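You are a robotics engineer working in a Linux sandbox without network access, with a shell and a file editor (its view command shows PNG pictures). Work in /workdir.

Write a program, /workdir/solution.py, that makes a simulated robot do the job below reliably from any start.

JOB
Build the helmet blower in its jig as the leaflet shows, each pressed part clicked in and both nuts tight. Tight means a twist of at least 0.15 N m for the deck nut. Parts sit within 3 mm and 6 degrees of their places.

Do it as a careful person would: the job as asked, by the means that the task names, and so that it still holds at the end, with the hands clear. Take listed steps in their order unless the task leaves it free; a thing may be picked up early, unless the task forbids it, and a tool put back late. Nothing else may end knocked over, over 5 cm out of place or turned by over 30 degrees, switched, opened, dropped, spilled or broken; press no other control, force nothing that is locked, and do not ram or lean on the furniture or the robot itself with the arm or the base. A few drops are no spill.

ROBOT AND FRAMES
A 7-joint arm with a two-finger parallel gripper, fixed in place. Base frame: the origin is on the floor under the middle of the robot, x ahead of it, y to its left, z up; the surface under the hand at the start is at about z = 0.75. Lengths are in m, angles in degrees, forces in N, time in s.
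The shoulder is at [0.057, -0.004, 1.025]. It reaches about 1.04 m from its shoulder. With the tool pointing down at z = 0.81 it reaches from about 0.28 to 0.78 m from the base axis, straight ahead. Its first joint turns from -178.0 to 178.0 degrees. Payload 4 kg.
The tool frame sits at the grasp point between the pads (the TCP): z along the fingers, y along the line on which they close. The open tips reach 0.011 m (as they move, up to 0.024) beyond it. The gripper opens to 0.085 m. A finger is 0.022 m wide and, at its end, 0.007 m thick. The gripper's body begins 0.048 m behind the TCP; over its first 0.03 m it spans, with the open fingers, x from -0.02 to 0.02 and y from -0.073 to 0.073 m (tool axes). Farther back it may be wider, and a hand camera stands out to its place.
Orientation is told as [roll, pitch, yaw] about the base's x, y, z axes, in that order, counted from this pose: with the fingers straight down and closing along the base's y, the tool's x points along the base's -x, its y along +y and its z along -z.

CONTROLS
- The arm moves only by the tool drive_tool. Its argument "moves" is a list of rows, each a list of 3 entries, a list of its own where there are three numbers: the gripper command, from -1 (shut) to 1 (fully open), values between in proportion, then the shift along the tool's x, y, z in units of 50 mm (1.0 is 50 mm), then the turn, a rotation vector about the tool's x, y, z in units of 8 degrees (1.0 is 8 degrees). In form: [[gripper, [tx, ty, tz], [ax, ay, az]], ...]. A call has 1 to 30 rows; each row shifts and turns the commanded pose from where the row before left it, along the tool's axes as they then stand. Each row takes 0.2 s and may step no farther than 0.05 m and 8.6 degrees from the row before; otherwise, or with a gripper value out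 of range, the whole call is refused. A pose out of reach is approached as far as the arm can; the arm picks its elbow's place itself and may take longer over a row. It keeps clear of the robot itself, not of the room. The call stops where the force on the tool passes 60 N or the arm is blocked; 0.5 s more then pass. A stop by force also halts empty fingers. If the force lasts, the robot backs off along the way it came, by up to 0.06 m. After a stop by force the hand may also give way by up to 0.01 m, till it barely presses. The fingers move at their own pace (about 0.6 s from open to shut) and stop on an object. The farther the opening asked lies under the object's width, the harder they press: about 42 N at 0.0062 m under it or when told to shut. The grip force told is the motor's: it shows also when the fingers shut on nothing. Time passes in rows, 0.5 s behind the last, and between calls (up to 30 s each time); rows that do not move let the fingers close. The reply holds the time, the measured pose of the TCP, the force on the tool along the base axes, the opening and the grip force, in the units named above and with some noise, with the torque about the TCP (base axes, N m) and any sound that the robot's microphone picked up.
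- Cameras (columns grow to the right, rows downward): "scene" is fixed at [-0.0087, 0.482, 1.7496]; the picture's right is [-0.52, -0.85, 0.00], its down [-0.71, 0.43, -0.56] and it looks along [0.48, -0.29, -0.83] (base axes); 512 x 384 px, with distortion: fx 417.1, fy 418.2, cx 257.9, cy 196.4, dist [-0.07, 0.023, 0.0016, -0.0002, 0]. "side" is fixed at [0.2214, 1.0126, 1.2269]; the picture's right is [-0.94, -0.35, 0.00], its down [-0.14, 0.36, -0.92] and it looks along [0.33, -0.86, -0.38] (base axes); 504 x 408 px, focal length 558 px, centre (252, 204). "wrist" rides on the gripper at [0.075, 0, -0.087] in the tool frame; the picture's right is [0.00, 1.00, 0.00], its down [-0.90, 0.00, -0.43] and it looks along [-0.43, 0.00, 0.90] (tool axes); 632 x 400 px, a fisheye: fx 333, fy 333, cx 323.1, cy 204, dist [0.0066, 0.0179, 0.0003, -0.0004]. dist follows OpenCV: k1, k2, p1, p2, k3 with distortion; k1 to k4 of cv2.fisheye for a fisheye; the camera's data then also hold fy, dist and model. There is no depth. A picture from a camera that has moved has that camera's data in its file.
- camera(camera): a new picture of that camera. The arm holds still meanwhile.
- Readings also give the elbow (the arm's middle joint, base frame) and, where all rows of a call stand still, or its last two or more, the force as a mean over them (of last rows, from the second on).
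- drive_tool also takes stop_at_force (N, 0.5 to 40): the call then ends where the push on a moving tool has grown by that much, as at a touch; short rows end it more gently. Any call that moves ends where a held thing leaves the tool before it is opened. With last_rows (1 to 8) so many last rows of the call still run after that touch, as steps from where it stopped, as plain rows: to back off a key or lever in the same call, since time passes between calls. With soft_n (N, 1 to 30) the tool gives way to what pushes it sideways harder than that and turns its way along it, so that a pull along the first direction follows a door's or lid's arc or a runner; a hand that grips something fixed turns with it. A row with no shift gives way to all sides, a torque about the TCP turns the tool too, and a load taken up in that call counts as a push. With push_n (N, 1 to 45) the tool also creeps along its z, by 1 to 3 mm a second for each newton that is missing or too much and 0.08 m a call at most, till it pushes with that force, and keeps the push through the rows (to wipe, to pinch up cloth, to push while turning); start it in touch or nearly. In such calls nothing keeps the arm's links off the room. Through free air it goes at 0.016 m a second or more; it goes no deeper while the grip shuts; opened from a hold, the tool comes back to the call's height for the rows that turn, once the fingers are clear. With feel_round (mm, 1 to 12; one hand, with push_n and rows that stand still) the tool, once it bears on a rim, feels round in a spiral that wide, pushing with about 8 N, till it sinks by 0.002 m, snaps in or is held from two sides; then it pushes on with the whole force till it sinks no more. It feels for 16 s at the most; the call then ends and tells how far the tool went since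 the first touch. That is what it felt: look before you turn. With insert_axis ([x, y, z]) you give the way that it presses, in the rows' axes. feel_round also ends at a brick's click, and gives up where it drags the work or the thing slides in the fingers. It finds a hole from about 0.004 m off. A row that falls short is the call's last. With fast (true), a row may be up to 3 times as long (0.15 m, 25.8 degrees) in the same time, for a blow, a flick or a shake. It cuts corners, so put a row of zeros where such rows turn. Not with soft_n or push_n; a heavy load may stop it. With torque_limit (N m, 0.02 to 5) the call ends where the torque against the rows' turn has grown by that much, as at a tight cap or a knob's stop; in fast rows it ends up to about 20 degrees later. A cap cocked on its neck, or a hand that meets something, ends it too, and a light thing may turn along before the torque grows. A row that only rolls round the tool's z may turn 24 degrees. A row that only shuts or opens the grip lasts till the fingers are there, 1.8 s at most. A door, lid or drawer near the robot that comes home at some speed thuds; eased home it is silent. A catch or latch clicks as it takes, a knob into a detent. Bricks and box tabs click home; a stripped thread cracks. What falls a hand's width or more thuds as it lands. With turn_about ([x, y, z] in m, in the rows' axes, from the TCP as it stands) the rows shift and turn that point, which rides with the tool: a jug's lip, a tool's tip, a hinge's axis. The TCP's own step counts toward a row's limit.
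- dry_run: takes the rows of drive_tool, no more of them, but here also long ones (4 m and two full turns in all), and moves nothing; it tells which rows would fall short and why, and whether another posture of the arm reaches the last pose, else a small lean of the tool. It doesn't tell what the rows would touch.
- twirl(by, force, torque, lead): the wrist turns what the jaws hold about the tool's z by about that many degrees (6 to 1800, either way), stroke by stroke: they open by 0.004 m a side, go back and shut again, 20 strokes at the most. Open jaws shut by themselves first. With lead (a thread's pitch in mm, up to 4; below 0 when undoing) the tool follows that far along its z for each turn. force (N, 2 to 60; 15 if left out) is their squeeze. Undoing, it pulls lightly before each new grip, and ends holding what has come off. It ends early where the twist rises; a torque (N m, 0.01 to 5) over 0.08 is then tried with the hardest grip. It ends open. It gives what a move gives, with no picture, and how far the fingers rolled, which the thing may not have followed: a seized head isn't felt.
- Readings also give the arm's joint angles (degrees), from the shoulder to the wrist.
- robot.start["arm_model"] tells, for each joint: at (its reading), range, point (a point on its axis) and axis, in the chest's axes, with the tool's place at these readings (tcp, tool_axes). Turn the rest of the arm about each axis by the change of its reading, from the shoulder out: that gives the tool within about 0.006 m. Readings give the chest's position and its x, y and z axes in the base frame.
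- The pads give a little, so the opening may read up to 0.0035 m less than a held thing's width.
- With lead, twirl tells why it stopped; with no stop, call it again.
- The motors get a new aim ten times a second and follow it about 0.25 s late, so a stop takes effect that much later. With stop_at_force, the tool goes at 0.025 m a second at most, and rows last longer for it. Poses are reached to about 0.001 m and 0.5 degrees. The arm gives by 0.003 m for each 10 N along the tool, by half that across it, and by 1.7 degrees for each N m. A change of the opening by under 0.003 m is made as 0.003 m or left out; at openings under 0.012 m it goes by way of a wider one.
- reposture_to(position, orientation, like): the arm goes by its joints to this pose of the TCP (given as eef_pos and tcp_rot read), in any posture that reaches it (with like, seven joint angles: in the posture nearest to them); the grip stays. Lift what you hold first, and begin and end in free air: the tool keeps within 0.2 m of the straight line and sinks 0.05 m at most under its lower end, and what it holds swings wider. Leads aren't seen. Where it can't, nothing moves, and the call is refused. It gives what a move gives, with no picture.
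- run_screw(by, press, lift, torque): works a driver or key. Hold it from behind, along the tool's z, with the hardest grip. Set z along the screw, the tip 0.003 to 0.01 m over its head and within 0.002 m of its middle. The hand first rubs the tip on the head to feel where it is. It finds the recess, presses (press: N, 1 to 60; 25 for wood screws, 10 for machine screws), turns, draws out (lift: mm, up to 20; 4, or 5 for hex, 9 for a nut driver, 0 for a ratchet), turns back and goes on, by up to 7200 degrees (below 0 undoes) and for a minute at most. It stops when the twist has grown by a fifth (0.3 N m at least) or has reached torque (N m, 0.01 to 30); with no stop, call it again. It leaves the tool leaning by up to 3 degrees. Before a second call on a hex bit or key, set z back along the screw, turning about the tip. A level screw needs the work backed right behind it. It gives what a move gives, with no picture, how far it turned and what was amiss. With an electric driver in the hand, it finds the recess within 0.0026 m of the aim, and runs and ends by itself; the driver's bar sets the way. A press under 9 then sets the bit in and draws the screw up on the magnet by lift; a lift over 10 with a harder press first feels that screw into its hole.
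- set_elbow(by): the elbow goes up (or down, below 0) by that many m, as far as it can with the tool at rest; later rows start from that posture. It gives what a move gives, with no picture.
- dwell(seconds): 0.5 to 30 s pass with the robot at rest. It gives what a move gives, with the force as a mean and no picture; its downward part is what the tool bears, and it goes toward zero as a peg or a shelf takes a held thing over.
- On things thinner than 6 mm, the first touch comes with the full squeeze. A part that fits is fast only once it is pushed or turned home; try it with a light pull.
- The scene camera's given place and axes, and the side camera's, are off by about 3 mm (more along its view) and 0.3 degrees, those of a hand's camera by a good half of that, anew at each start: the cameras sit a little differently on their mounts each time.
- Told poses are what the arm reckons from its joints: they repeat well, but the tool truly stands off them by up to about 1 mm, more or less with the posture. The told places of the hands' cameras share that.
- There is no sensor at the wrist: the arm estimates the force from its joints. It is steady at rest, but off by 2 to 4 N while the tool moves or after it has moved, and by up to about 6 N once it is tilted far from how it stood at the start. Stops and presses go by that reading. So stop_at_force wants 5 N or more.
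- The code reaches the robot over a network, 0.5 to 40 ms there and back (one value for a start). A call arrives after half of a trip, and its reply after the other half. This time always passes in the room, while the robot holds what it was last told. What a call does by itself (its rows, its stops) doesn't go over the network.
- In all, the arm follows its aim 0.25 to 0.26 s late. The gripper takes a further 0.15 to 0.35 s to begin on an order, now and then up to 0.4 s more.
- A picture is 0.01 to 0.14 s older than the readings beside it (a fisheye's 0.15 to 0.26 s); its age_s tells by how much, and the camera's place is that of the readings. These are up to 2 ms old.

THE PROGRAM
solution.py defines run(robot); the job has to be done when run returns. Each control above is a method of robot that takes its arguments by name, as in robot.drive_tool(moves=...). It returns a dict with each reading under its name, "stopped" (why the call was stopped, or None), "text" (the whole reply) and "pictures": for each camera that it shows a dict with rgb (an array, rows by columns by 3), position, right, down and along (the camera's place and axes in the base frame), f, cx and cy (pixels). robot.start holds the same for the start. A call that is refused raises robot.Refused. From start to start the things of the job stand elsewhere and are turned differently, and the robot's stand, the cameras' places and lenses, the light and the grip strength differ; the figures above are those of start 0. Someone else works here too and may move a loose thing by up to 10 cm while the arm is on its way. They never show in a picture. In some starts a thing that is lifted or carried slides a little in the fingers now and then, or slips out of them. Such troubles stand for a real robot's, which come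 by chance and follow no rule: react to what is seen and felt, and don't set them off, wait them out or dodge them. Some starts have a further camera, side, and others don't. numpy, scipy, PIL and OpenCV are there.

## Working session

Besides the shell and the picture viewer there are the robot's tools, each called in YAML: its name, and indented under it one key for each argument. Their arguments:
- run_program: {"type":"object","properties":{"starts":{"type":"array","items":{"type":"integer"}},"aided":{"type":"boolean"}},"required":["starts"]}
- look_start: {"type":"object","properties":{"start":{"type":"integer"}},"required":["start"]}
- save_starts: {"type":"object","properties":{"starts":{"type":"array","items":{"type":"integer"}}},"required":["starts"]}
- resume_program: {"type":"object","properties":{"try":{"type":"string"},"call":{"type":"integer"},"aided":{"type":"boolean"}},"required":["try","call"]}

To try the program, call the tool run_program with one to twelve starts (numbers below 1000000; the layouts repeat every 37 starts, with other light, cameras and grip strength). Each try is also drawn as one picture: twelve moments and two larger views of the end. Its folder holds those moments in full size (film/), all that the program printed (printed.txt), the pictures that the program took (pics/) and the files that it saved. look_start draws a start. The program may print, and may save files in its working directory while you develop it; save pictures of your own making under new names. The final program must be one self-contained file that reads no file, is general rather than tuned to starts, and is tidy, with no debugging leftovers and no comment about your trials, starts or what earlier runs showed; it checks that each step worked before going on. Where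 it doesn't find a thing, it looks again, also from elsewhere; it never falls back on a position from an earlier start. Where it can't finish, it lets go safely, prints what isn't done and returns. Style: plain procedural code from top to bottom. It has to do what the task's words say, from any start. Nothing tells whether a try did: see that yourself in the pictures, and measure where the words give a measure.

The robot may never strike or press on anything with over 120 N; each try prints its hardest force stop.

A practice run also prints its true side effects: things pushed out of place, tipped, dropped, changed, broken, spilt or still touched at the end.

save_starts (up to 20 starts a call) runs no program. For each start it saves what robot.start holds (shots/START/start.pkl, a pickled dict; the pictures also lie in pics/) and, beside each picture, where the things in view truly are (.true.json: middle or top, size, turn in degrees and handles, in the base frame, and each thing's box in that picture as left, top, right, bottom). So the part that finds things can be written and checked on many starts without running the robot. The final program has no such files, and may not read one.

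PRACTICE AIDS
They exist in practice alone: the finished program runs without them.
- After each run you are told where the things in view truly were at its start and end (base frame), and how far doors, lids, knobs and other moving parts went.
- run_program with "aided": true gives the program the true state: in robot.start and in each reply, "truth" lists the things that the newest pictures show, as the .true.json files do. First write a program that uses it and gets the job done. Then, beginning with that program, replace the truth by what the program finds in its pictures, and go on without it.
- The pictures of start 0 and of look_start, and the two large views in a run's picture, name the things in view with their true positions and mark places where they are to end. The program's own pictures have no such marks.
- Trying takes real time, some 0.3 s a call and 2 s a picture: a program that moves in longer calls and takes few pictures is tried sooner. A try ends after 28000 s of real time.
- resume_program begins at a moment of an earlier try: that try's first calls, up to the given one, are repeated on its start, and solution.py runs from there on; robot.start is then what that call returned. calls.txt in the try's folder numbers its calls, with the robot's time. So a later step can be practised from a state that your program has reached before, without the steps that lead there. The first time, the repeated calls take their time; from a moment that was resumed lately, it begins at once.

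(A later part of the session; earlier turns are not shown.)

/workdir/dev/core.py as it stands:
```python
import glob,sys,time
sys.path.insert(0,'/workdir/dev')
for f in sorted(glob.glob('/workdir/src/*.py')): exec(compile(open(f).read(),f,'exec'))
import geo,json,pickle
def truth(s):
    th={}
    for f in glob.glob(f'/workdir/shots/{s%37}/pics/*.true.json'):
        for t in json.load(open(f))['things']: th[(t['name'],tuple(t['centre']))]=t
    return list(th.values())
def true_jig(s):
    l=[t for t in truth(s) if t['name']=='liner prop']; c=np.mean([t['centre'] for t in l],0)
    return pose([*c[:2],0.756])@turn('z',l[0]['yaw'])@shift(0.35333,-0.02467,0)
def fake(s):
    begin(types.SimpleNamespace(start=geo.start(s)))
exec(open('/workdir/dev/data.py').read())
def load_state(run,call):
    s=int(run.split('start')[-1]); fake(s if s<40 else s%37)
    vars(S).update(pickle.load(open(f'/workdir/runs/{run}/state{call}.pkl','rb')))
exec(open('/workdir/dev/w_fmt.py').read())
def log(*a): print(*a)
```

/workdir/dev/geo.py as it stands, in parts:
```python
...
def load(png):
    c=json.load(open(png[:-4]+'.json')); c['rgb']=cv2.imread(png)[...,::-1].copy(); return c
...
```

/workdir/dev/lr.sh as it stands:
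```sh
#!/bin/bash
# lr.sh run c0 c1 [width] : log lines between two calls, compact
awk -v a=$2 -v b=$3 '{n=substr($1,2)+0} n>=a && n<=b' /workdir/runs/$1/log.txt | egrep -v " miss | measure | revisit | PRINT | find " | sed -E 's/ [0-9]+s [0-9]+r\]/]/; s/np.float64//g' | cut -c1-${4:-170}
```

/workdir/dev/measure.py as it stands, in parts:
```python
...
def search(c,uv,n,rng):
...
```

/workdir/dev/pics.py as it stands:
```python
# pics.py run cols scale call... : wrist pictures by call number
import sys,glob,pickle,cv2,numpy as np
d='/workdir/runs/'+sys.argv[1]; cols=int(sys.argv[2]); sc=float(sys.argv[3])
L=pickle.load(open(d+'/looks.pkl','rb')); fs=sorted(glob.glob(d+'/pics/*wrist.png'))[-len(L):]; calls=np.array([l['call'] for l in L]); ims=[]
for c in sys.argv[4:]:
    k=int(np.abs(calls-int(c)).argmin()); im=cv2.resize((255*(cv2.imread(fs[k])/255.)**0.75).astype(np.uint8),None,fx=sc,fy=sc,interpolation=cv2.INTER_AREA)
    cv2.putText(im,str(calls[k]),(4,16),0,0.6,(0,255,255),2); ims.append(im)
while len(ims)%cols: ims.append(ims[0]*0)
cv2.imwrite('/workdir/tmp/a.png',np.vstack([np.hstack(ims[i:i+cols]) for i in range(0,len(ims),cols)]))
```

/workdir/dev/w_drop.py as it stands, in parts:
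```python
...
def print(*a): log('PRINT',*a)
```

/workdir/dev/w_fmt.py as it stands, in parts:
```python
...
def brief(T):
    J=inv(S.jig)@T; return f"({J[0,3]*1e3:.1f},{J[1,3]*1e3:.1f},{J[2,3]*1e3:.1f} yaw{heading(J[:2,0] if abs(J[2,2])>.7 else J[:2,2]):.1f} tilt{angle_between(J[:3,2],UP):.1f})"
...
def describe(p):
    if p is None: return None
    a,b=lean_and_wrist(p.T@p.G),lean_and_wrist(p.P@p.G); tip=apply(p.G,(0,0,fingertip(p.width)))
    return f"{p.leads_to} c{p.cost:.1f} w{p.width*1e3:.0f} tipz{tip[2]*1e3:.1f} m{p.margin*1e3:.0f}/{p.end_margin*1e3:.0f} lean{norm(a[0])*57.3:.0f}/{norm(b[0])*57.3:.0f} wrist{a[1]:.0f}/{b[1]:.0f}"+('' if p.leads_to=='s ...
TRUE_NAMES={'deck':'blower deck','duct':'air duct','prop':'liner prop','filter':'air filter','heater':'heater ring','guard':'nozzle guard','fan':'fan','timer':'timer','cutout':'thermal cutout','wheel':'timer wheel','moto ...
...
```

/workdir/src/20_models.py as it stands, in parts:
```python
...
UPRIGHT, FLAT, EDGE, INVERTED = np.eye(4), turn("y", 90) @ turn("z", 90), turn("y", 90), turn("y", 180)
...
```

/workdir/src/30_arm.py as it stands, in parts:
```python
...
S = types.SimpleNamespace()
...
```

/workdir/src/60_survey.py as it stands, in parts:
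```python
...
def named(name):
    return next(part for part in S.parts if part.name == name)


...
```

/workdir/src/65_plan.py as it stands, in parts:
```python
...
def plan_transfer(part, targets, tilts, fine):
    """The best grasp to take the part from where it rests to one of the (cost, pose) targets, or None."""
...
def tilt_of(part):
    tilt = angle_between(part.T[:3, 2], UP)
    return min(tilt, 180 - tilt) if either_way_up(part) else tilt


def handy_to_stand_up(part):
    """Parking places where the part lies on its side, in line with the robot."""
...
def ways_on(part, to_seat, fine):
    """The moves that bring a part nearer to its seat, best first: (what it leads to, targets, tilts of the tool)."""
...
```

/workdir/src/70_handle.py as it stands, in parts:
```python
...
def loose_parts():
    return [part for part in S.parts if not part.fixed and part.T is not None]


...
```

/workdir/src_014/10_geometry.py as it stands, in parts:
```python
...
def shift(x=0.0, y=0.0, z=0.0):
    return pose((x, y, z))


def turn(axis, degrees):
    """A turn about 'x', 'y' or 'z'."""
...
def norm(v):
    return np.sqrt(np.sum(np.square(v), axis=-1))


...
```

```bash
cd /workdir; dev/lr.sh 015_start117 355 392 230; awk '$1>=372 && $1<=390' runs/015_start117/calls_full.txt | sed -E 's/\[[-0-9., ]+\] \| /| /' | cut -c1-260; grep -h " shut " runs/015_*/log.txt | grep -v "tilt90" | awk '{print int($5>=10), $6, int($7/5)*5}' | sort | uniq -c | awk '{printf "%s:%s/%s/%s  ",$1,$2,$3,$4}'
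```

```text
[358] CHECKPOINT right nut peakMB 236
[363] inspect right nut 0.37 (-119.4,-74.5,-2.6 yaw-0.0 tilt2.4) moved [-0.2 -2.0 -3.1 0.2 -0.5 -0.0] T(0.5,-0.3,-2.6 z[0.756, 0.768] tilt0 yaw125.0)
[363] plan right nut seat c3.1 w22 tipz5.5 m5/5 lean2/0 wrist-44/-42
[365] hover 0.52 [0.1 0.3 -0.0 0.0 0.0 0.0] T(0.8,-0.4,-2.6 z[0.756, 0.768] tilt0 yaw125.0)
[368] grip 21.7 of 22.0 37.8 [0.2 -0.5 0.3 -0.3 -0.2 -0.2]
[373] host 0.73 [1.8 0.2 0.0 -0.0 -0.0 0.2] 0.53
[374] lined [-0.6 -0.0 0.0 0.0 0.3 0.1] T(0.5,-0.1,-2.3 z[0.836, 0.849] tilt2 yaw110.0)
[375] entered 7.2 of 9.0 [-0.2 -0.2 -7.2 0.0 0.3 0.1] [0.9, -1.1, 2.4] False T(0.9,-0.4,-2.7 z[0.827, 0.84] tilt2 yaw110.0)
[384] shut 0 18.2 0.0 [-1.7, -1.1, -0.1] T(-3.0,16.5,-3.9 z[0.814, 0.843] tilt90 yaw-128.0)
[390] shut 1 18.2 0.1 [-0.5, -1.4, 1.4] T(49.0,59.5,58.1 z[0.752, 0.781] tilt90 yaw-88.0)
372 drive_tool {'moves': 2} 662.4 [0.6244, -0.1824, 0.8628] [0.0, 0.1, 120.1] [0.4, -0.7, 0.5] [0.18, -0.07, -0.06] 0.0217 37.7 | mean force: [0.45, -0.76, 0.48]
373 camera {'camera': 'wrist'}  | taken
374 drive_tool {'moves': 2} 663.4 [0.6245, -0.1842, 0.8631] [0.0, 0.1, 120.1] [0.8, -2.1, 0.1] [0.38, 0.04, -0.12] 0.0217 38.4 | 
375 drive_tool {'moves': 10, 'stop_at_force': 6} 665.8 [0.6249, -0.1845, 0.8547] [0.0, 0.1, 120.1] [0.9, -1.1, 2.4] [0.26, 0.06, 0.0] 0.0217 38.6 | stopped in row 9: the force on the tool changed by as much as was asked; the commanded pose now lies on the row'
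376 drive_tool {'moves': 3} 666.9 [0.625, -0.1846, 0.8547] [0.0, 0.1, 120.1] [1.0, -1.2, 2.0] [0.25, 0.08, 0.02] 0.0217 38.1 | mean force: [0.97, -1.17, 2.13]
377 drive_tool {'moves': 3} 668.5 [0.625, -0.1847, 0.8547] [0.0, -0.4, 120.1] [-0.4, -1.3, 2.1] [0.29, -0.09, -0.06] 0.0323 0.0 | mean force: [-0.14, -1.3, 2.08]
378 drive_tool {'moves': 3} 669.6 [0.625, -0.1847, 0.8855] [0.0, -0.4, 120.1] [0.0, -1.5, -0.7] [0.2, -0.11, -0.04] 0.0323 0.1 | 
379 drive_tool {'moves': 3} 671.1 [0.625, -0.1848, 0.8855] [0.0, -0.4, 120.1] [0.1, -1.4, -0.5] [0.19, -0.07, -0.06] 0.0285 0.1 | mean force: [0.14, -1.45, -0.41]
380 drive_tool {'moves': 25} 676.7 [0.6243, -0.1844, 0.8718] [0.0, -0.1, -79.4] [-1.1, -2.1, 1.9] [0.22, -0.25, -0.1] 0.0285 0.1 | mean force: [-0.39, -1.84, 1.4]
381 drive_tool {'moves': 3} 677.8 [0.6243, -0.1844, 0.8717] [0.0, -0.1, -79.5] [-1.1, -2.0, 1.9] [0.21, -0.26, -0.1] 0.0285 0.1 | mean force: [-1.06, -2.02, 1.87]
382 drive_tool {'moves': 1} 678.5 [0.6243, -0.1844, 0.8718] [0.0, -0.1, -79.5] [-1.1, -2.1, 1.9] [0.21, -0.26, -0.11] 0.0285 0.0 | 
383 drive_tool {'moves': 4} 679.9 [0.625, -0.1844, 0.8511] [0.0, -0.1, -79.5] [-1.7, -1.1, 0.0] [0.09, -0.24, -0.04] 0.0285 0.0 | 
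384 drive_tool {'moves': 3} 681.4 [0.625, -0.1844, 0.8511] [0.0, -0.1, -79.5] [-1.7, -1.1, -0.1] [0.07, -0.23, -0.04] 0.0182 0.0 | mean force: [-1.63, -1.12, -0.03]
385 drive_tool {'moves': 1} 682.1 [0.6251, -0.1849, 0.85] [0.0, -0.1, -79.5] [-0.8, -0.3, 0.2] [-0.13, -0.13, 0.01] 0.0182 0.0 | 
386 drive_tool {'moves': 10} 686.3 [0.6255, -0.184, 0.8507] [-0.1, 0.2, 42.5] [1.3, 0.7, 3.3] [-0.11, -0.01, 0.07] 0.0182 0.1 | 
387 drive_tool {'moves': 3} 687.8 [0.6252, -0.1843, 0.8502] [-0.1, 0.2, 43.0] [1.2, -0.1, 0.9] [0.03, -0.05, 0.08] 0.0285 0.1 | mean force: [1.33, -0.16, 1.17]
388 drive_tool {'moves': 10} 691.6 [0.625, -0.1844, 0.8504] [0.1, 0.1, -78.7] [-1.1, -1.6, -0.6] [0.23, -0.36, -0.15] 0.0285 0.0 | 
389 drive_tool {'moves': 2} 692.5 [0.6248, -0.185, 0.8502] [0.1, 0.1, -79.0] [-0.4, -1.4, 1.4] [0.24, -0.23, -0.14] 0.0285 0.0 | 
390 drive_tool {'moves': 3} 694.0 [0.6248, -0.1849, 0.8503] [0.1, 0.1, -79.0] [-0.5, -1.4, 1.4] [0.22, -0.22, -0.14] 0.0182 0.1 | mean force: [-0.47, -1.36, 1.35]
2:0/20.3/15  1:0/20.3/20  1:0/20.4/20  4:0/20.5/15  3:0/21.1/15  5:0/21.3/15  51:0/21.5/15  2:0/21.5/20  82:0/21.6/15  9:0/21.6/20  58:0/21.7/15  2:0/21.7/20  1:0/21.9/15  7:0/22.0/15  1:0/22.0/20  1:0/22.1/20  1:1/20.3/15  3:1/20.5/15  1:1/20.7/15  2:1/20.8/15  1:1/20.9/15  1:1/21.1/20  2:1/21.3/15  1:1/21.3/20  2:1/21.5/20  1:1/21.5/25  2:1/21.6/20  1:1/22.0/15  1:1/22.0/25  4:1/22.1/15  
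```

```bash
cd /workdir; grep -h "^\[363 " runs/015_start117/log.txt | cut -c1-250; grep -h " inspect " runs/015_*/log.txt | grep "T(" | sed -E 's/.*inspect ([a-z 0-9]*) ([01]\.[0-9]+) .* T\(([-0-9.]+),([-0-9.]+),([-0-9.]+) .*/\1|\2|\3|\4|\5/' | awk -F'|' '($5>1.0||$5<-1.0||$2<0.42||$3*$3+$4*$4>9){print}' | sort | tr '\n' ';'; cat dev/t7.py; python3 dev/pics.py 015_start117 2 1 361 363
```

```text
[363 650s 1041r] measure 0.37(-119.4,-74.5,-2.6 yaw-0.0 tilt2.4) 0.29(-119.4,-74.3,0.0 yaw-0.0 tilt0.0)
[363 650s 1041r] inspect right nut 0.37 (-119.4,-74.5,-2.6 yaw-0.0 tilt2.4) moved [-0.2 -2.0 -3.1 0.2 -0.5 -0.0] T(0.5,-0.3,-2.6 z[0.756, 0.768] tilt0 yaw125.0)
[363 650s 1042r] plan right nut seat c3.1 w22 tipz5.5 m5/5 lean2/0 wrist-44/-42
cutout|0.33|1.8|-0.5|-0.2;deck|0.62|-0.2|-1.0|1.1;deck|0.72|1.0|-0.2|1.1;duct|0.15|1.8|-12.5|0.3;duct|0.36|2.2|0.4|1.0;fan|0.14|-16.2|6.5|-0.3;fan|0.54|1.4|-1.1|1.4;guard|0.35|-0.4|0.9|-0.0;guard|0.37|2.0|-1.2|0.5;guard|0.4|-0.3|0.0|1.5;heater ring|0.58|-0.2|0.1|1.1;heater ring|0.58|-0.9|-0.8|1.2;left filter|0.39|-0.3|0.6|3.1;left filter|0.53|1.2|-1.3|1.2;left nut|0.13|54.8|60.6|58.1;left nut|0.35|1.3|-1.2|1.2;left nut|0.41|1.1|-0.5|-0.8;left nut|0.4|-0.6|0.5|0.6;left nut|0.51|-0.2|-0.1|1.2;motor|0.37|-0.1|-0.0|-0.4;motor|0.38|2.0|0.1|0.2;motor|0.41|-1.0|0.5|-0.2;motor|0.41|1.8|-1.6|-0.1;motor|0.4|0.0|-0.4|-0.4;motor|0.4|0.4|-0.6|-0.8;prop 1|0.37|1.8|1.3|0.4;prop 1|0.55|1.6|-0.6|1.2;prop 2|0.43|0.2|-1.0|1.1;prop 2|0.56|1.9|-0.6|1.2;prop 2|0.6|0.9|-0.4|1.1;prop 3|0.42|-0.6|-0.8|1.1;prop 3|0.52|1.4|-0.7|1.2;prop 3|0.5|0.8|-0.7|1.1;prop 4|0.42|10.4|319.0|-62.3;prop 4|0.43|11.6|321.2|-62.6;prop 4|0.48|12.6|319.4|-61.7;prop 4|0.51|234.3|217.2|-61.9;prop 4|0.52|233.3|218.7|-61.9;prop 4|0.53|234.6|219.4|-62.4;prop 4|0.55|11.2|319.4|-62.5;prop 4|0.56|235.2|219.6|-62.2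;prop 4|0.59|233.4|218.5|-62.3;prop 4|0.59|234.0|218.5|-62.2;prop 4|0.6|232.7|218.0|-62.7;right filter|0.35|2.8|-1.7|-0.1;right nut|0.37|-0.6|-0.9|1.0;right nut|0.37|0.5|-0.3|-2.6;timer wheel|0.33|-0.4|-0.8|1.0;timer|0.04|74.4|81.5|1.1;# offline: turn an inverted cutout / duct over
exec(open('/workdir/dev/core.py').read())
s=sys.argv[1]
fake(int(s)); S.jig,S.mount=np.load(f'/workdir/runs/008_start{s}/calib.npy')
list_parts(); new_part('base','base',S.jig,True)
for n,k,T in pickle.load(open(f'/workdir/tmp/parts{s}.pkl','rb'))[1:]:
    q=next(p for p in S.parts if p.kind==k and p.T is None); F=settled(SHAPES[k],level(k,T)); q.T=F if angle_between(F[2,:3],T[2,:3])<5 else T
for p in S.parts[:-1]:
    take_nearest(p)
    if p.kind in ONE_WAY_UP: p.T=turned_over(p.kind,seat_of(p)); p.way_known=True
    for i in range(6):
        t0=time.time(); was=brief(p.T); plan=next_move(p) or next_move(p,fine=True)
        if p.kind in ONE_WAY_UP or plan is None or len(sys.argv)>2: print(' ',p.name,was,describe(plan),f'{time.time()-t0:.1f}s')
        if plan is None: break
        p.T=plan.P; p.parked=True
        if plan.home: break
    p.T=seat_of(p); p.fixed=True
```

View /workdir/tmp/a.png

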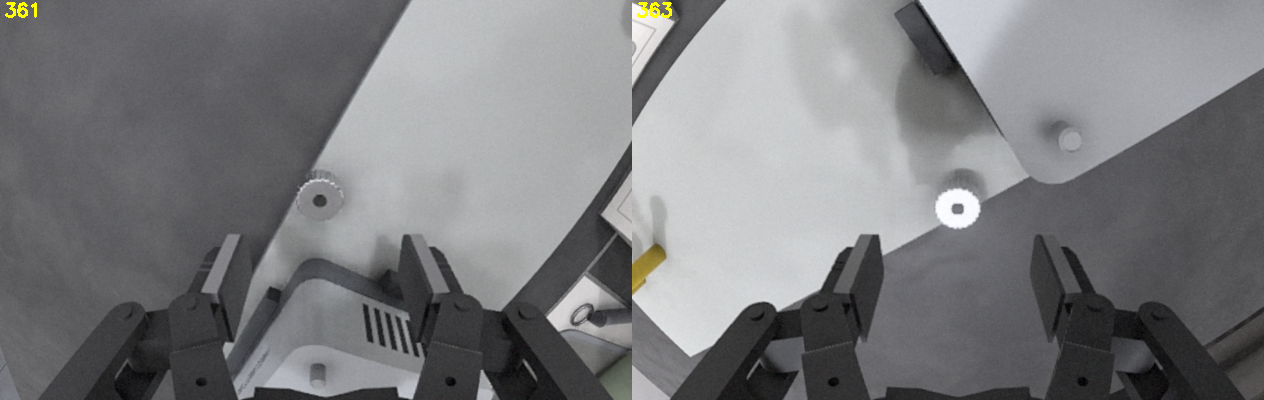

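```bash
cd /workdir; python3 - <<'EOF'
import glob,re
for f in sorted(glob.glob('runs/01[25]_*/log.txt')):
    L=open(f).read().split('\n')
    for i,l in enumerate(L):
        if '] inspect' in l:
            m=re.search(r'inspect (.*?) ([01]\.\d+) (\(.*?\))',l); 
            for k in range(1,6):
                p=L[i-k]
                if '] measure' in p and m.group(3) in p.split(') ')[0]+')':
                    opts=re.findall(r'([01]\.\d+)(\(.*?\))',p)
                    if len(opts)>1 and float(opts[0][0])>max(float(o[0]) for o in opts[1:]) and float(m.group(2))>0.28:
                        print(f[5:17],m.group(1),p.split('measure')[1][:150],l.split('] T')[-1][:60])
                    break
EOF
cat > dev/t13.py <<'EOF'
exec(open('/workdir/dev/core.py').read())
load_state('015_start121',215); S.grasps_tried=[]
p=named('cutout'); d=named('duct'); d.T=S.jig@shift(0.18,-0.17,-0.006)
p.T=S.jig@shift(0.3,-0.23,0.0217)@turn('z',-45)@INVERTED; p.way_known=True; p.parked=True
print(norm(p.T[:2,3]-S.shoulder[:2]), norm(S.jig[:2,3]-S.shoulder[:2]))
for fine in (False,True):
  for lt,targets,tilts in ways_on(p,True,fine):
    print(fine,lt,len(targets),tilts,describe(plan_transfer(p,targets,tilts,fine)))
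print({brief(P)[:15] for c,P in handy_to_stand_up(p)})
print([(q.name,brief(q.T)[:14]) for q in loose_parts()])
EOF
python3 dev/t13.py
```

```text
012_start44/ cutout  0.49(130.5,-30.7,8.2 yaw114.9 tilt88.9) 0.43(129.6,-30.7,6.8 yaw114.3 tilt89.9) (-1.2,0.7,2.4 z[0.756, 0.77] tilt90 yaw-110.0)
012_start44/ deck  0.29(1.5,-2.8,21.8 yaw0.0 tilt3.8) 0.18(1.1,-0.8,0.1 yaw0.0 tilt0.1) 0.20(1.0,-0.4,4.0 yaw-0.2 tilt0.1) (-1.7,-0.6,-2.9 z[0.773, 0.848] tilt7 yaw-135.0)
012_start44/ deck  0.51(-1.6,-1.0,18.3 yaw0.2 tilt0.5) 0.22(-2.0,-2.1,0.1 yaw0.3 tilt0.1) 0.23(-2.1,-1.7,4.0 yaw0.3 tilt0.1) (-1.8,1.0,1.6 z[0.774, 0.833] tilt0 yaw-135.0)
012_start44/ deck  0.52(-0.2,1.1,18.3 yaw-0.3 tilt0.3) 0.15(-0.7,1.2,0.1 yaw0.1 tilt0.1) 0.17(-0.4,1.3,4.1 yaw0.2 tilt0.1) (-1.4,0.6,1.7 z[0.774, 0.833] tilt0 yaw-135.0)
012_start44/ timer wheel  0.54(420.1,-11.1,1.1 yaw0.0 tilt0.5) 0.46(419.9,-11.1,0.0 yaw0.0 tilt0.1) (-0.5,1.2,1.7 z[0.756, 0.77] tilt0 yaw3.0)
012_start44/ duct  0.50(361.4,-172.1,-4.7 yaw14.9 tilt0.3) 0.37(361.8,-172.1,-6.0 yaw14.9 tilt0.1) (-0.3,0.2,2.3 z[0.75, 0.84] tilt0 yaw-23.0)
012_start44/ prop 4  0.42(-388.9,59.6,0.1 yaw0.0 tilt0.8) 0.34(-389.6,59.4,0.0 yaw0.0 tilt0.1) (231.5,217.5,-61.6 z[0.818, 0.903] tilt0 yaw-151.0)
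012_start51/ motor  0.34(140.7,-44.7,0.6 yaw0.0 tilt2.3) 0.31(140.7,-44.8,0.0 yaw0.0 tilt0.0) (-0.1,-0.1,0.1 z[0.756, 0.798] tilt0 yaw-90.0)
012_start51/ right filter  0.46(136.1,40.3,0.2 yaw0.3 tilt0.8) 0.44(136.0,40.3,0.0 yaw0.2 tilt0.0) (0.7,-0.5,-0.1 z[0.756, 0.804] tilt0 yaw-90.0)
012_start51/ left filter  0.45(179.5,41.7,0.6 yaw0.2 tilt1.7) 0.43(179.9,41.4,0.0 yaw0.4 tilt0.0) (1.4,0.1,0.3 z[0.756, 0.804] tilt0 yaw-90.0)
012_start51/ timer  0.46(455.1,-23.9,7.1 yaw-173.2 tilt89.1) 0.34(454.7,-22.8,9.8 yaw-171.4 tilt90.0) (-0.1,-0.1,-2.6 z[0.756, 0.776] tilt90 yaw-173.0)
012_start51/ timer  0.49(363.0,-171.0,-5.9 yaw-109.0 tilt0.3) 0.41(362.3,-170.7,-6.0 yaw-109.4 tilt0.0) (-0.9,0.1,-0.7 z[0.75, 0.819] tilt0 yaw160.0)
012_start51/ left nut  0.29(-124.3,175.5,-5.6 yaw0.1 tilt2.2) 0.28(-124.6,175.9,-6.0 yaw0.1 tilt0.0) (153.4,145.5,-71.7 z[0.814, 0.843] tilt90 yaw142.0)
012_start51/ prop 3  0.37(481.2,-169.8,-5.8 yaw-129.5 tilt1.5) 0.31(480.9,-169.1,-6.0 yaw-129.5 tilt0.0) (-1.7,-1.2,0.4 z[0.75, 0.835] tilt0 yaw-142.0)
012_start53/ right nut  0.53(-451.0,-52.2,-5.8 yaw-0.0 tilt1.2) 0.26(-448.1,-52.4,-3.0 yaw-0.0 tilt17.6) 0.50(-451.1,-52.8,-6.0 yaw-0.0 tilt0.0) (-0.8,-1.0,0.2 z[0.75, 0.762] tilt0 yaw-140.0)
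012_start53/ timer wheel  0.51(416.4,-59.2,1.2 yaw0.0 tilt0.3) 0.45(416.1,-59.0,0.0 yaw0.0 tilt0.0) (-0.5,-0.5,1.1 z[0.756, 0.77] tilt0 yaw-138.0)
012_start53/ heater ring  0.58(243.9,68.8,1.1 yaw0.0 tilt0.1) 0.44(244.1,68.7,0.0 yaw0.0 tilt0.0) (-0.7,-0.7,1.2 z[0.756, 0.786] tilt0 yaw-93.0)
012_start55/ timer wheel  0.59(423.1,-40.9,0.8 yaw-0.0 tilt0.4) 0.58(423.0,-40.9,0.0 yaw-0.0 tilt0.0) (-0.2,0.5,1.4 z[0.756, 0.77] tilt0 yaw126.0)
012_start55/ prop 2  0.49(-390.3,8.6,0.1 yaw0.0 tilt0.9) 0.48(-389.7,7.7,0.0 yaw0.0 tilt0.0) (-0.2,0.5,1.5 z[0.756, 0.841] tilt0 yaw-90.0)
012_start55/ prop 4  0.48(-390.3,58.3,0.1 yaw0.0 tilt0.7) 0.46(-389.9,57.9,0.0 yaw0.0 tilt0.0) (9.7,319.6,-61.5 z[0.818, 0.903] tilt0 yaw-120.0)
012_start57/ right filter  0.49(133.0,39.1,1.9 yaw-0.6 tilt1.9) 0.45(134.2,39.7,0.0 yaw-1.0 tilt0.0) (-0.6,1.7,2.2 z[0.756, 0.804] tilt0 yaw-90.0)
012_start57/ prop 2  0.44(-390.2,9.1,0.1 yaw0.0 tilt0.6) 0.42(-389.8,9.0,0.0 yaw0.0 tilt0.0) (-0.0,0.2,0.9 z[0.756, 0.841] tilt0 yaw-90.0)
012_start57/ prop 4  0.46(-389.8,58.6,0.0 yaw-0.0 tilt0.4) 0.39(-389.5,58.7,0.0 yaw-0.0 tilt0.0) (9.9,319.1,-62.2 z[0.818, 0.903] tilt0 yaw-134.0)
012_start58/ left filter  0.43(180.3,39.7,1.7 yaw-0.2 tilt0.4) 0.39(180.2,39.4,0.0 yaw-0.1 tilt0.0) (-1.4,-1.0,2.0 z[0.756, 0.804] tilt0 yaw-135.0)
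012_start60/ right filter  0.54(179.7,40.8,1.1 yaw-0.1 tilt0.2) 0.47(179.7,40.5,0.0 yaw0.2 tilt0.0) (-0.0,-0.2,1.2 z[0.756, 0.804] tilt0 yaw-135.0)
012_start60/ prop 3  0.49(-335.2,57.5,0.8 yaw0.0 tilt0.3) 0.46(-335.3,57.4,0.0 yaw0.0 tilt0.0) (0.1,-0.3,1.4 z[0.756, 0.841] tilt0 yaw-135.0)
012_start61/ right filter  0.44(134.2,40.2,1.3 yaw0.1 tilt0.6) 0.39(134.4,40.2,0.0 yaw0.1 tilt0.0) (1.0,-0.8,2.9 z[0.756, 0.804] tilt0 yaw-135.0)
012_start61/ left filter  0.48(179.0,40.4,1.5 yaw0.1 tilt0.7) 0.42(179.3,40.3,0.0 yaw0.2 tilt0.0) (1.2,-0.4,3.1 z[0.756, 0.804] tilt0 yaw-135.0)
012_start61/ guard  0.36(0.9,0.3,145.6 yaw30.8 tilt0.5) 0.17(0.2,-0.7,62.0 yaw30.8 tilt0.0) (0.5,-1.3,1.6 z[0.902, 0.938] tilt0 yaw-104.0)
012_start64/ timer wheel  0.49(444.8,-90.1,-1.8 yaw8.3 tilt16.3) 0.47(445.2,-89.8,-1.7 yaw9.8 tilt16.9) 0.26(445.9,-92.8,-6.0 yaw7.3 tilt0.0) (0.1,-0.5,1.3 z[0.749, 0.771] tilt17 yaw101.0)
012_start64/ heater ring  0.53(239.9,40.3,0.9 yaw0.0 tilt0.2) 0.47(240.3,40.3,0.0 yaw0.0 tilt0.0) (0.5,-0.7,1.6 z[0.756, 0.786] tilt0 yaw-90.0)
012_start65/ cutout  0.53(268.7,-30.5,7.7 yaw12.4 tilt90.0) 0.47(268.6,-30.7,6.8 yaw12.3 tilt90.0) (-0.3,0.3,0.7 z[0.756, 0.77] tilt90 yaw-168.0)
012_start65/ heater ring  0.45(240.3,40.5,1.3 yaw-0.0 tilt0.2) 0.30(240.2,40.6,0.0 yaw-0.0 tilt0.0) (-0.2,0.1,1.2 z[0.756, 0.786] tilt0 yaw-90.0)
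015_start111 left nut  0.47(-451.8,-43.2,-5.7 yaw-0.0 tilt1.7) 0.21(-449.5,-43.0,-3.0 yaw0.1 tilt16.7) 0.44(-452.3,-43.9,-6.0 yaw-0.0 tilt0.0) (-0.6,0.0,0.5 z[0.75, 0.762] tilt0 yaw35.0)
015_start111 prop 4  0.42(-389.5,58.2,0.1 yaw0.0 tilt0.5) 0.38(-389.8,58.6,0.0 yaw0.0 tilt0.0) (10.4,319.0,-62.3 z[0.818, 0.903] tilt0 yaw-120.0)
015_start112 timer wheel  0.57(367.0,-52.2,0.8 yaw0.0 tilt0.6) 0.55(366.9,-52.2,0.0 yaw0.0 tilt0.0) (0.4,-0.5,0.9 z[0.756, 0.77] tilt0 yaw-147.0)
015_start113 left nut  0.51(-453.4,29.6,-4.6 yaw-0.0 tilt2.4) 0.46(-453.2,29.6,-6.0 yaw-0.0 tilt0.0) 0.33(-450.9,29.1,-3.0 yaw0.3 tilt16.2) (-0.2,-0.1,1.2 z[0.75, 0.762] tilt0 yaw46.0)
015_start114 timer  0.51(345.2,-109.5,7.7 yaw152.4 tilt90.2) 0.32(345.7,-108.6,7.5 yaw153.4 tilt90.5) 0.38(344.8,-110.3,7.2 yaw151.3 tilt89.0) 0.27(345.1,-107.5,3.8 yaw1 (-0.9,-1.0,0.7 z[0.75, 0.776] tilt90 yaw107.0)
015_start114 cutout  0.57(361.8,-170.5,-5.0 yaw174.9 tilt0.6) 0.51(361.6,-170.9,-6.0 yaw175.1 tilt0.0) (-0.6,-0.8,1.0 z[0.75, 0.778] tilt0 yaw40.0)
015_start114 heater ring  0.58(240.3,40.0,1.0 yaw-0.0 tilt0.0) 0.48(240.6,40.0,0.0 yaw-0.0 tilt0.0) (-0.9,-0.8,1.2 z[0.756, 0.786] tilt0 yaw-135.0)
015_start115 heater ring  0.58(240.2,40.7,0.9 yaw0.0 tilt0.1) 0.50(239.9,40.6,0.0 yaw0.0 tilt0.0) (-0.2,0.1,1.1 z[0.756, 0.786] tilt0 yaw-90.0)
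015_start116 left filter  0.57(179.8,40.0,0.9 yaw-0.1 tilt0.2) 0.46(179.9,40.0,0.0 yaw-0.0 tilt0.0) (1.5,1.2,0.8 z[0.756, 0.804] tilt0 yaw-135.0)
015_start116 heater ring  0.57(240.5,40.3,1.0 yaw0.0 tilt0.1) 0.47(240.5,40.3,0.0 yaw0.0 tilt0.0) (0.8,0.0,1.0 z[0.756, 0.786] tilt0 yaw-135.0)
015_start116 duct  0.36(319.9,40.7,0.9 yaw0.0 tilt0.4) 0.32(319.9,41.1,0.0 yaw0.0 tilt0.0) (2.2,0.4,1.0 z[0.756, 0.846] tilt0 yaw-135.0)
015_start116 prop 3  0.50(-334.5,58.1,0.1 yaw-0.0 tilt0.6) 0.43(-334.9,58.3,0.0 yaw-0.0 tilt0.0) (1.3,0.4,0.8 z[0.756, 0.841] tilt0 yaw-135.0)
015_start117 motor  0.38(135.5,-45.1,14.5 yaw7.5 tilt88.4) 0.35(135.6,-45.5,14.5 yaw7.1 tilt90.0) (2.0,0.1,0.2 z[0.756, 0.786] tilt90 yaw-81.0)
015_start117 timer  0.45(300.8,-228.9,-5.9 yaw108.0 tilt0.5) 0.43(301.6,-229.3,-6.0 yaw107.8 tilt0.0) (1.3,-0.7,-0.3 z[0.75, 0.819] tilt0 yaw20.0)
015_start117 right nut  0.37(-119.4,-74.5,-2.6 yaw-0.0 tilt2.4) 0.29(-119.4,-74.3,0.0 yaw-0.0 tilt0.0) (0.5,-0.3,-2.6 z[0.756, 0.768] tilt0 yaw125.0)
015_start117 left nut  0.35(114.5,-53.1,10.9 yaw91.9 tilt88.6) 0.28(115.4,-53.4,10.9 yaw93.1 tilt90.0) (1.3,-1.2,1.2 z[0.752, 0.781] tilt90 yaw-88.0)
015_start117 left nut  0.47(181.5,-168.0,-5.9 yaw0.0 tilt0.6) 0.39(182.9,-168.6,-6.0 yaw-0.0 tilt0.0) (0.4,-0.5,0.3 z[0.75, 0.762] tilt0 yaw-71.0)
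015_start120 fan  0.54(215.4,-42.3,1.5 yaw0.1 tilt0.2) 0.50(216.1,-42.2,0.0 yaw-0.0 tilt0.0) (1.4,-1.1,1.4 z[0.756, 0.778] tilt0 yaw-135.0)
015_start120 left filter  0.53(180.7,39.8,1.1 yaw0.0 tilt0.3) 0.43(180.4,39.5,0.0 yaw-0.0 tilt0.0) (1.2,-1.3,1.2 z[0.756, 0.804] tilt0 yaw-135.0)
015_start122 left filter  0.56(179.8,40.1,0.9 yaw-0.0 tilt0.5) 0.51(180.2,40.1,0.0 yaw0.2 tilt0.1) (0.6,-0.4,0.8 z[0.756, 0.804] tilt0 yaw-90.0)
015_start122 right nut  0.55(-334.5,-96.3,-5.9 yaw0.0 tilt0.7) 0.47(-335.0,-96.2,-6.0 yaw0.0 tilt0.1) 0.23(-334.8,-94.7,-2.8 yaw-0.5 tilt15.3) (1.0,-0.4,0.8 z[0.75, 0.762] tilt0 yaw179.0)
015_start122 left nut  0.41(-436.6,-52.0,-1.6 yaw0.0 tilt3.9) 0.36(-436.8,-52.3,0.0 yaw0.0 tilt0.1) (1.1,-0.5,-0.8 z[0.756, 0.768] tilt0 yaw14.0)
015_start122 timer wheel  0.59(435.3,-58.7,1.0 yaw-0.0 tilt0.8) 0.55(435.2,-58.7,0.0 yaw-0.0 tilt0.1) (0.9,-0.3,0.5 z[0.756, 0.77] tilt0 yaw-123.0)
015_start122 prop 4  0.48(-390.1,57.0,0.0 yaw-0.0 tilt0.3) 0.42(-389.8,57.3,0.0 yaw0.0 tilt0.1) (12.6,319.4,-61.7 z[0.818, 0.903] tilt0 yaw-121.0)
015_start123 left filter  0.39(180.4,40.3,3.2 yaw-0.1 tilt0.4) 0.38(179.9,40.3,0.0 yaw-0.1 tilt0.1) (-0.3,0.6,3.1 z[0.756, 0.804] tilt0 yaw-135.0)
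015_start123 right nut  0.37(-334.7,-29.3,0.5 yaw0.0 tilt2.6) 0.34(-334.6,-29.4,0.0 yaw0.0 tilt0.1) (-0.6,-0.9,1.0 z[0.756, 0.768] tilt0 yaw118.0)
015_start123 prop 1  0.50(-333.1,8.8,0.0 yaw0.0 tilt0.3) 0.41(-333.5,9.2,0.0 yaw0.0 tilt0.1) (-0.3,-1.0,1.0 z[0.756, 0.841] tilt0 yaw-135.0)
015_start123 prop 3  0.42(-334.8,59.1,0.1 yaw0.0 tilt1.2) 0.41(-334.1,58.9,0.0 yaw-0.0 tilt0.1) (-0.6,-0.8,1.1 z[0.756, 0.841] tilt0 yaw-135.0)
0.5480384754332797 0.5929686906799753Traceback (most recent call last):
  File "/workdir/dev/t13.py", line 8, in <module>
    print(fine,lt,len(targets),tilts,describe(plan_transfer(p,targets,tilts,fine)))
                                     ~~~~~~~~^^^^^^^^^^^^^^^^^^^^^^^^^^^^^^^^^^^^^
  File "<string>", line 9, in describe
AttributeError: 'types.SimpleNamespace' object has no attribute 'leads_to'
```

```bash
cd /workdir; sed -i "s/{p.leads_to} c/{getattr(p,'leads_to','')} c/; s/if p.leads_to=='seat'/if getattr(p,'leads_to','')=='seat'/" dev/w_fmt.py; python3 dev/t13.py
```

```text
0.5480384754332797 0.5929686906799753
False bench 44 [-118, 118, -125, 125, 132, -132, 139, -139, -146, 146]  c3.2 w14 tipz12.0 m5/5 lean62/28 wrist97/-24 to(313.4,-226.4,5.7 yaw-164.9 tilt90.0)
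True bench 44 [-118, 118, -125, 125, 132, -132, 139, -139, -146, 146]  c3.2 w14 tipz12.0 m5/5 lean62/28 wrist97/-24 to(313.4,-226.4,5.7 yaw-164.9 tilt90.0)
True bench 144 [180, -158, 158, 169, -169]  c0.7 w24 tipz20.0 m5/5 lean0/0 wrist5/5 to(300.0,-230.0,21.7 yaw135.1 tilt180.0)
{'(427.9,-218.6,5', '(373.4,-226.4,5', '(433.4,-226.4,0', '(311.3,-162.0,5', '(431.3,-222.0,5', '(-485.9,-157.5,', '(-489.8,-160.2,', '(367.9,-158.6,0', '(371.3,-222.0,0', '(311.3,-222.0,0', '(433.4,-226.4,5', '(367.9,-218.6,5', '(371.3,-162.0,5', '(-489.8,-220.2,', '(-492.6,-224.2,', '(371.3,-222.0,5', '(307.9,-158.6,0', '(-429.8,-160.2,', '(-485.9,-217.5,', '(313.4,-226.4,0', '(373.4,-226.4,0', '(-492.6,-164.2,', '(313.4,-226.4,5', '(307.9,-218.6,5', '(307.9,-218.6,0', '(311.3,-222.0,5', '(431.3,-222.0,0', '(367.9,-218.6,0', '(373.4,-166.4,0', '(307.9,-158.6,5', '(373.4,-166.4,5', '(367.9,-158.6,5', '(427.9,-218.6,0', '(311.3,-162.0,0', '(371.3,-162.0,0', '(-425.9,-157.5,'}
[('cutout', '(300.0,-230.0,'), ('deck', '(-212.9,-0.1,0'), ('right nut', '(-215.9,-94.4,'), ('left nut', '(-354.7,-49.8,'), ('timer wheel', '(332.1,-46.3,0'), ('heater ring', '(220.8,66.7,0.'), ('duct', '(180.0,-170.0,'), ('guard', '(368.1,18.8,-0'), ('prop 1', '(-389.5,7.6,-0'), ('prop 2', '(-334.3,7.5,-0'), ('prop 3', '(-334.3,57.7,0'), ('prop 4', '(-390.1,57.6,-')]
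```

```bash
cd /workdir; cat > dev/t13.py <<'EOF'
exec(open('/workdir/dev/core.py').read())
load_state('015_start121',215); S.grasps_tried=[]
L=pickle.load(open('/workdir/runs/015_start121/looks.pkl','rb'))
l=min(L,key=lambda l:abs(l['call']-308)); S.parts=[types.SimpleNamespace(**p) for p in l['parts']]; S.tool=l['tool']
p=named('cutout'); print(brief(p.T),p.parked,p.way_known,tilt_of(p))
for yaw in (0,-0.2,1,180):
 T0=p.T; p.T=T0@turn('z',yaw)
 for fine in (False,True):
  for lt,targets,tilts in ways_on(p,True,fine):
    print(yaw,fine,lt,len(targets),len(tilts),describe(plan_transfer(p,targets,tilts,fine)))
 p.T=T0
print([(q.name,brief(q.T)[:14]) for q in loose_parts()])
EOF
python3 dev/t13.py
```

```text
(300.3,-229.6,21.7 yaw-45.1 tilt180.0) True True 179.99980046887939
0 False bench 44 10 None
0 True bench 44 10 None
0 True bench 144 5  c0.7 w24 tipz20.0 m5/5 lean0/0 wrist5/5 to(300.0,-230.0,21.7 yaw-44.9 tilt180.0)
-0.2 False bench 44 10 None
-0.2 True bench 44 10 None
-0.2 True bench 144 5  c0.7 w24 tipz20.0 m5/5 lean0/0 wrist5/5 to(300.0,-230.0,21.7 yaw-44.9 tilt180.0)
1 False bench 44 10 None
1 True bench 44 10 None
1 True bench 144 5  c0.7 w24 tipz20.0 m5/5 lean0/0 wrist4/5 to(300.0,-230.0,21.7 yaw-44.9 tilt180.0)
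180 False bench 44 10  c3.2 w14 tipz12.0 m5/5 lean62/28 wrist97/-24 to(313.4,-226.4,5.7 yaw-164.9 tilt90.0)
180 True bench 44 10  c3.2 w14 tipz12.0 m5/5 lean62/28 wrist97/-24 to(313.4,-226.4,5.7 yaw-164.9 tilt90.0)
180 True bench 144 5  c0.7 w24 tipz20.0 m5/5 lean0/0 wrist5/5 to(300.0,-230.0,21.7 yaw135.1 tilt180.0)
[('cutout', '(300.3,-229.6,'), ('deck', '(-212.9,-0.1,0'), ('right nut', '(-215.9,-94.4,'), ('left nut', '(-354.7,-49.8,'), ('timer wheel', '(332.1,-46.3,0'), ('heater ring', '(220.8,66.7,0.'), ('duct', '(180.0,-170.0,'), ('guard', '(368.1,18.8,-0'), ('prop 1', '(-389.5,7.6,-0'), ('prop 2', '(-334.3,7.5,-0'), ('prop 3', '(-334.3,57.7,0'), ('prop 4', '(-390.1,57.6,-')]
```

```bash
cd /workdir; cat dev/t11.py; awk '{n=substr($1,2)+0} n>=190 && n<=204' runs/015_start119/log.txt | cut -c1-200; awk '$1>=195 && $1<=204' runs/015_start119/calls_full.txt | cut -c1-250;  dev/lr.sh 015_start122 255 345 200
```

```text
# planner chains from fallen poses on the free bench
exec(open('/workdir/dev/core.py').read())
import os
run='012_start53'; c=sorted(int(f[5:-4]) for f in os.listdir(f'/workdir/runs/{run}') if f.startswith('state'))[0]
for arg in sys.argv[1:]:
    name,rest=arg.split(':'); load_state(run,c); part=named(name); m=SHAPES[part.kind]
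    part.T=settled(m,S.jig@shift(-0.3,-0.15,0)@turn('z',40)@eval(rest)@shift(*-m['middle'])); print(name,rest)
    for i in range(4):
        t=time.time(); p=next_move(part); print('   ',describe(p),round(time.time()-t,1))
        if p is None or p.leads_to!='bench' or tilt_of(types.SimpleNamespace(**{**vars(part),'T':p.P}))<4: break
        part.T,part.parked=p.P,True
[192 337s 506r] host 0.57 [0.7 -0.0 -0.0 -0.0 -0.0 0.3] 0.48
[193 338s 508r] lined [0.9 -0.1 0.0 0.0 0.0 0.2] T(0.9,-0.7,0.6 z[0.776, 0.845] tilt0 yaw45.0)
[194 341s 513r] entered 6.0 of 8.0 [0.6 -1.0 -6.0 0.0 0.0 0.2] [0.7, 0.9, 2.4] False T(0.3,-0.9,-0.3 z[0.766, 0.835] tilt0 yaw45.0)
[195 343s 516r] pressed 0 4.0 [0.4 -0.6 -4.0 0.2 0.0 0.1] [-0.6, 4.2, 13.1] False T(-0.1,-0.9,0.7 z[0.764, 0.833] tilt0 yaw45.0)
[196 344s 519r] pressed 0 3.2 [1.0 -0.8 -3.2 0.2 0.0 0.1] [-1.3, 4.9, 15.8] False T(0.4,-1.2,-0.1 z[0.763, 0.832] tilt0 yaw45.0)
[202 353s 535r] miss [3.7 2.0 -12.0 -0.1 0.9 0.1] [0.4, -0.7, 19.5]
[202 353s 535r] PRINT Trying again: the arm did not get where it was sent
[202 353s 535r] TROUBLE the arm did not get where it was sent None
195 drive_tool {'moves': 6} 342.8 [0.4369, -0.382, 0.8094] [-0.2, 0.1, 135.2] [-0.6, 4.2, 13.1] [0.34, 0.16, 0.05] 0.0221 28.7 [-36.8, 45.4, 15.1, 85.9, -14.2, 50.5, 11.8] | mean force: [-0.61, 4.14, 12.85]
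196 drive_tool {'moves': 3} 343.9 [0.4374, -0.3823, 0.8086] [-0.2, 0.1, 135.2] [-1.3, 4.9, 15.8] [0.36, 0.21, 0.06] 0.0221 28.6 [-36.8, 45.4, 15.1, 85.9, -14.2, 50.5, 11.9] | mean force: [-1.36, 4.9, 15.74]
197 drive_tool {'moves': 5} 345.4 [0.4374, -0.3823, 0.8087] [-0.2, 0.1, 135.2] [2.8, 1.9, 1.4] [0.25, 0.04, 0.09] 0.0221 28.9 [-36.9, 45.4, 15.1, 86.0, -14.2, 50.4, 11.9] | mean force: [2.69, 1.85, 1.56]
198 drive_tool {'moves': 3} 346.9 [0.4362, -0.3829, 0.8086] [-0.2, 0.1, 135.2] [1.0, 2.4, 1.2] [-0.08, 0.18, 0.07] 0.032 0.1 [-37.0, 45.3, 15.1, 86.0, -14.2, 50.4, 12.0] | mean force: [1.42, 2.03, 1.28]
199 drive_tool {'moves': 7} 348.9 [0.4356, -0.3822, 0.88] [-0.2, 0.1, 135.2] [0.8, 1.0, 0.6] [0.02, 0.31, -0.01] 0.032 0.2 [-36.3, 39.5, 16.4, 82.2, -12.2, 59.9, 10.4] | 
200 drive_tool {'moves': 3} 350.4 [0.4356, -0.3822, 0.88] [-0.2, 0.1, 135.2] [0.9, 0.9, 0.9] [0.03, 0.31, -0.01] 0.012 0.1 [-36.3, 39.5, 16.4, 82.2, -12.2, 59.9, 10.4] | mean force: [0.93, 0.95, 0.92]
201 drive_tool {'moves': 4} 352.5 [0.4386, -0.3862, 0.8486] [0.1, 0.9, 134.5] [0.4, -0.7, 19.4] [0.17, 0.4, 0.08] 0.0164 11.9 [-36.3, 42.1, 16.0, 84.0, -13.0, 54.9, 10.3] | mean force: [0.15, -0.82, 20.07] ; heard: snap
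202 drive_tool {'moves': 2} 353.4 [0.4386, -0.3862, 0.8486] [0.1, 0.9, 134.5] [0.4, -0.7, 19.5] [0.2, 0.41, 0.07] 0.0164 12.1 [-36.3, 42.1, 16.0, 84.0, -13.0, 54.9, 10.3] | mean force: [0.42, -0.71, 19.49]
203 drive_tool {'moves': 3} 354.5 [0.4386, -0.3861, 0.8486] [0.1, 0.9, 134.5] [0.3, -0.6, 19.5] [0.2, 0.4, 0.06] 0.0164 11.5 [-36.3, 42.1, 16.0, 84.0, -13.0, 54.9, 10.3] | mean force: [0.39, -0.64, 19.51]
204 drive_tool {'moves': 6} 355.6 [0.4383, -0.3824, 0.8695] [0.0, 0.2, 134.6] [0.1, 0.9, 0.9] [0.04, 0.22, -0.06] 0.0 13.2 [-36.0, 40.5, 16.4, 82.6, -12.4, 58.5, 9.7] | stopped in row 4: the held thing left the tool; the commanded pose is now the mea
[256] CHECKPOINT cutout peakMB 243
[261] inspect cutout 0.64 (285.5,-44.2,0.0 yaw-0.0 tilt0.1) moved [0.5 0.0 -0.7 -0.3 0.9 0.1] T(0.9,-0.6,-0.3 z[0.756, 0.784] tilt0 yaw-90.0)
[261] plan cutout seat c1.4 w24 tipz17.7 m5/5 lean22/22 wrist42/7
[263] hover 0.79 [-0.2 0.1 0.0 0.0 0.0 0.3] T(1.0,-0.4,-0.3 z[0.756, 0.784] tilt0 yaw-90.0)
[263] MISSED duct 0.14 (311.2,-32.1,28.1 yaw92.9 tilt89.7) T(-0.2,-20.2,0.1 z[0.744, 0.824] tilt90 yaw92.0)
[263] TROUBLE the duct is not seen where it was None
[270] inspect cutout 0.57 (285.5,-44.0,0.0 yaw2.2 tilt0.1) moved [0.1 0.1 -0.0 -0.0 -0.0 2.0] T(1.1,-0.6,-0.3 z[0.756, 0.784] tilt0 yaw-90.0)
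[270] MISSED duct 0.26 (311.2,-32.1,28.1 yaw92.9 tilt89.7) T(-0.2,-20.2,0.1 z[0.744, 0.824] tilt90 yaw92.0)
[275] inspect duct 0.15 (304.2,-30.1,28.5 yaw93.9 tilt90.0) moved [6.8 0.4 2.3 0.3 1.0 0.0] T(1.8,-12.5,0.3 z[0.744, 0.824] tilt90 yaw92.0)
[275] MISSED cutout 0.16 (285.5,-44.0,0.0 yaw2.2 tilt0.1) T(1.1,-0.6,-0.3 z[0.756, 0.784] tilt0 yaw-90.0)
[293] inspect duct 0.59 (290.6,-30.9,28.5 yaw91.9 tilt90.0) moved [-0.0 1.0 -0.5 0.3 -0.2 -0.0] T(1.2,-0.5,0.3 z[0.744, 0.824] tilt90 yaw92.0)
[293] plan cutout seat c2.1 w24 tipz18.5 m5/5 lean0/0 wrist43/7
[295] TROUBLE the cutout is not seen where it was None
[302] inspect cutout 0.64 (285.5,-44.1,0.0 yaw-0.5 tilt0.1) moved [0.0 -0.1 0.0 0.0 0.0 -2.7] T(1.0,-0.6,-0.3 z[0.756, 0.784] tilt0 yaw-90.0)
[302] plan cutout seat c3.0 w24 tipz18.5 m5/5 lean0/0 wrist41/7
[308] TROUBLE the fingers met something on the way down to the cutout stopped in row 3: the force on the tool changed by as much as was asked; the commanded pose now lies on the row's line, as far alo
[315] inspect cutout 0.62 (285.5,-44.4,0.0 yaw-0.1 tilt0.1) moved [-0.0 -0.3 -0.0 0.0 0.0 0.4] T(0.7,-0.6,-0.3 z[0.756, 0.784] tilt0 yaw-90.0)
[315] plan cutout seat c3.1 w24 tipz18.5 m5/5 lean0/0 wrist41/7
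[320] grip 24.1 of 24.0 35.3 [-0.3 -0.6 -0.2 -0.0 -0.2 -0.0]
[325] host 0.58 [-0.2 -0.5 -0.1 0.0 0.0 -0.3] 0.42
[326] lined [-0.0 0.7 -0.0 -0.1 -0.0 -0.1] T(0.7,0.6,-0.3 z[0.774, 0.802] tilt0 yaw-91.0)
[327] entered 1.0 of 8.0 [-0.1 0.2 -1.0 -0.1 -0.1 -0.1] [-0.1, 1.8, 3.4] False T(0.6,0.1,0.0 z[0.761, 0.789] tilt0 yaw-91.0)
[328] pressed 0 -0.3 [-0.0 -0.3 0.3 -0.3 -0.1 -0.1] [-4.2, 2.1, 21.2] True T(0.7,0.5,-0.3 z[0.76, 0.788] tilt0 yaw-90.0)
[331] CHECKPOINT deck peakMB 243
[336] inspect deck 0.72 (-213.0,-0.8,0.1 yaw0.1 tilt0.1) moved [0.1 -0.3 0.6 -0.1 -0.3 -0.0] T(1.0,-0.2,1.1 z[0.756, 0.815] tilt0 yaw-90.0)
[336] plan deck seat c1.4 w50 tipz46.0 m5/5 lean0/0 wrist-16/10
[338] hover 0.67 [0.2 -0.2 -0.0 -0.0 0.0 -0.0] T(0.8,-0.5,1.1 z[0.756, 0.815] tilt0 yaw-90.0)
[341] grip 50.0 of 50.0 30.8 [0.4 0.2 0.4 0.1 -0.2 0.1]
```

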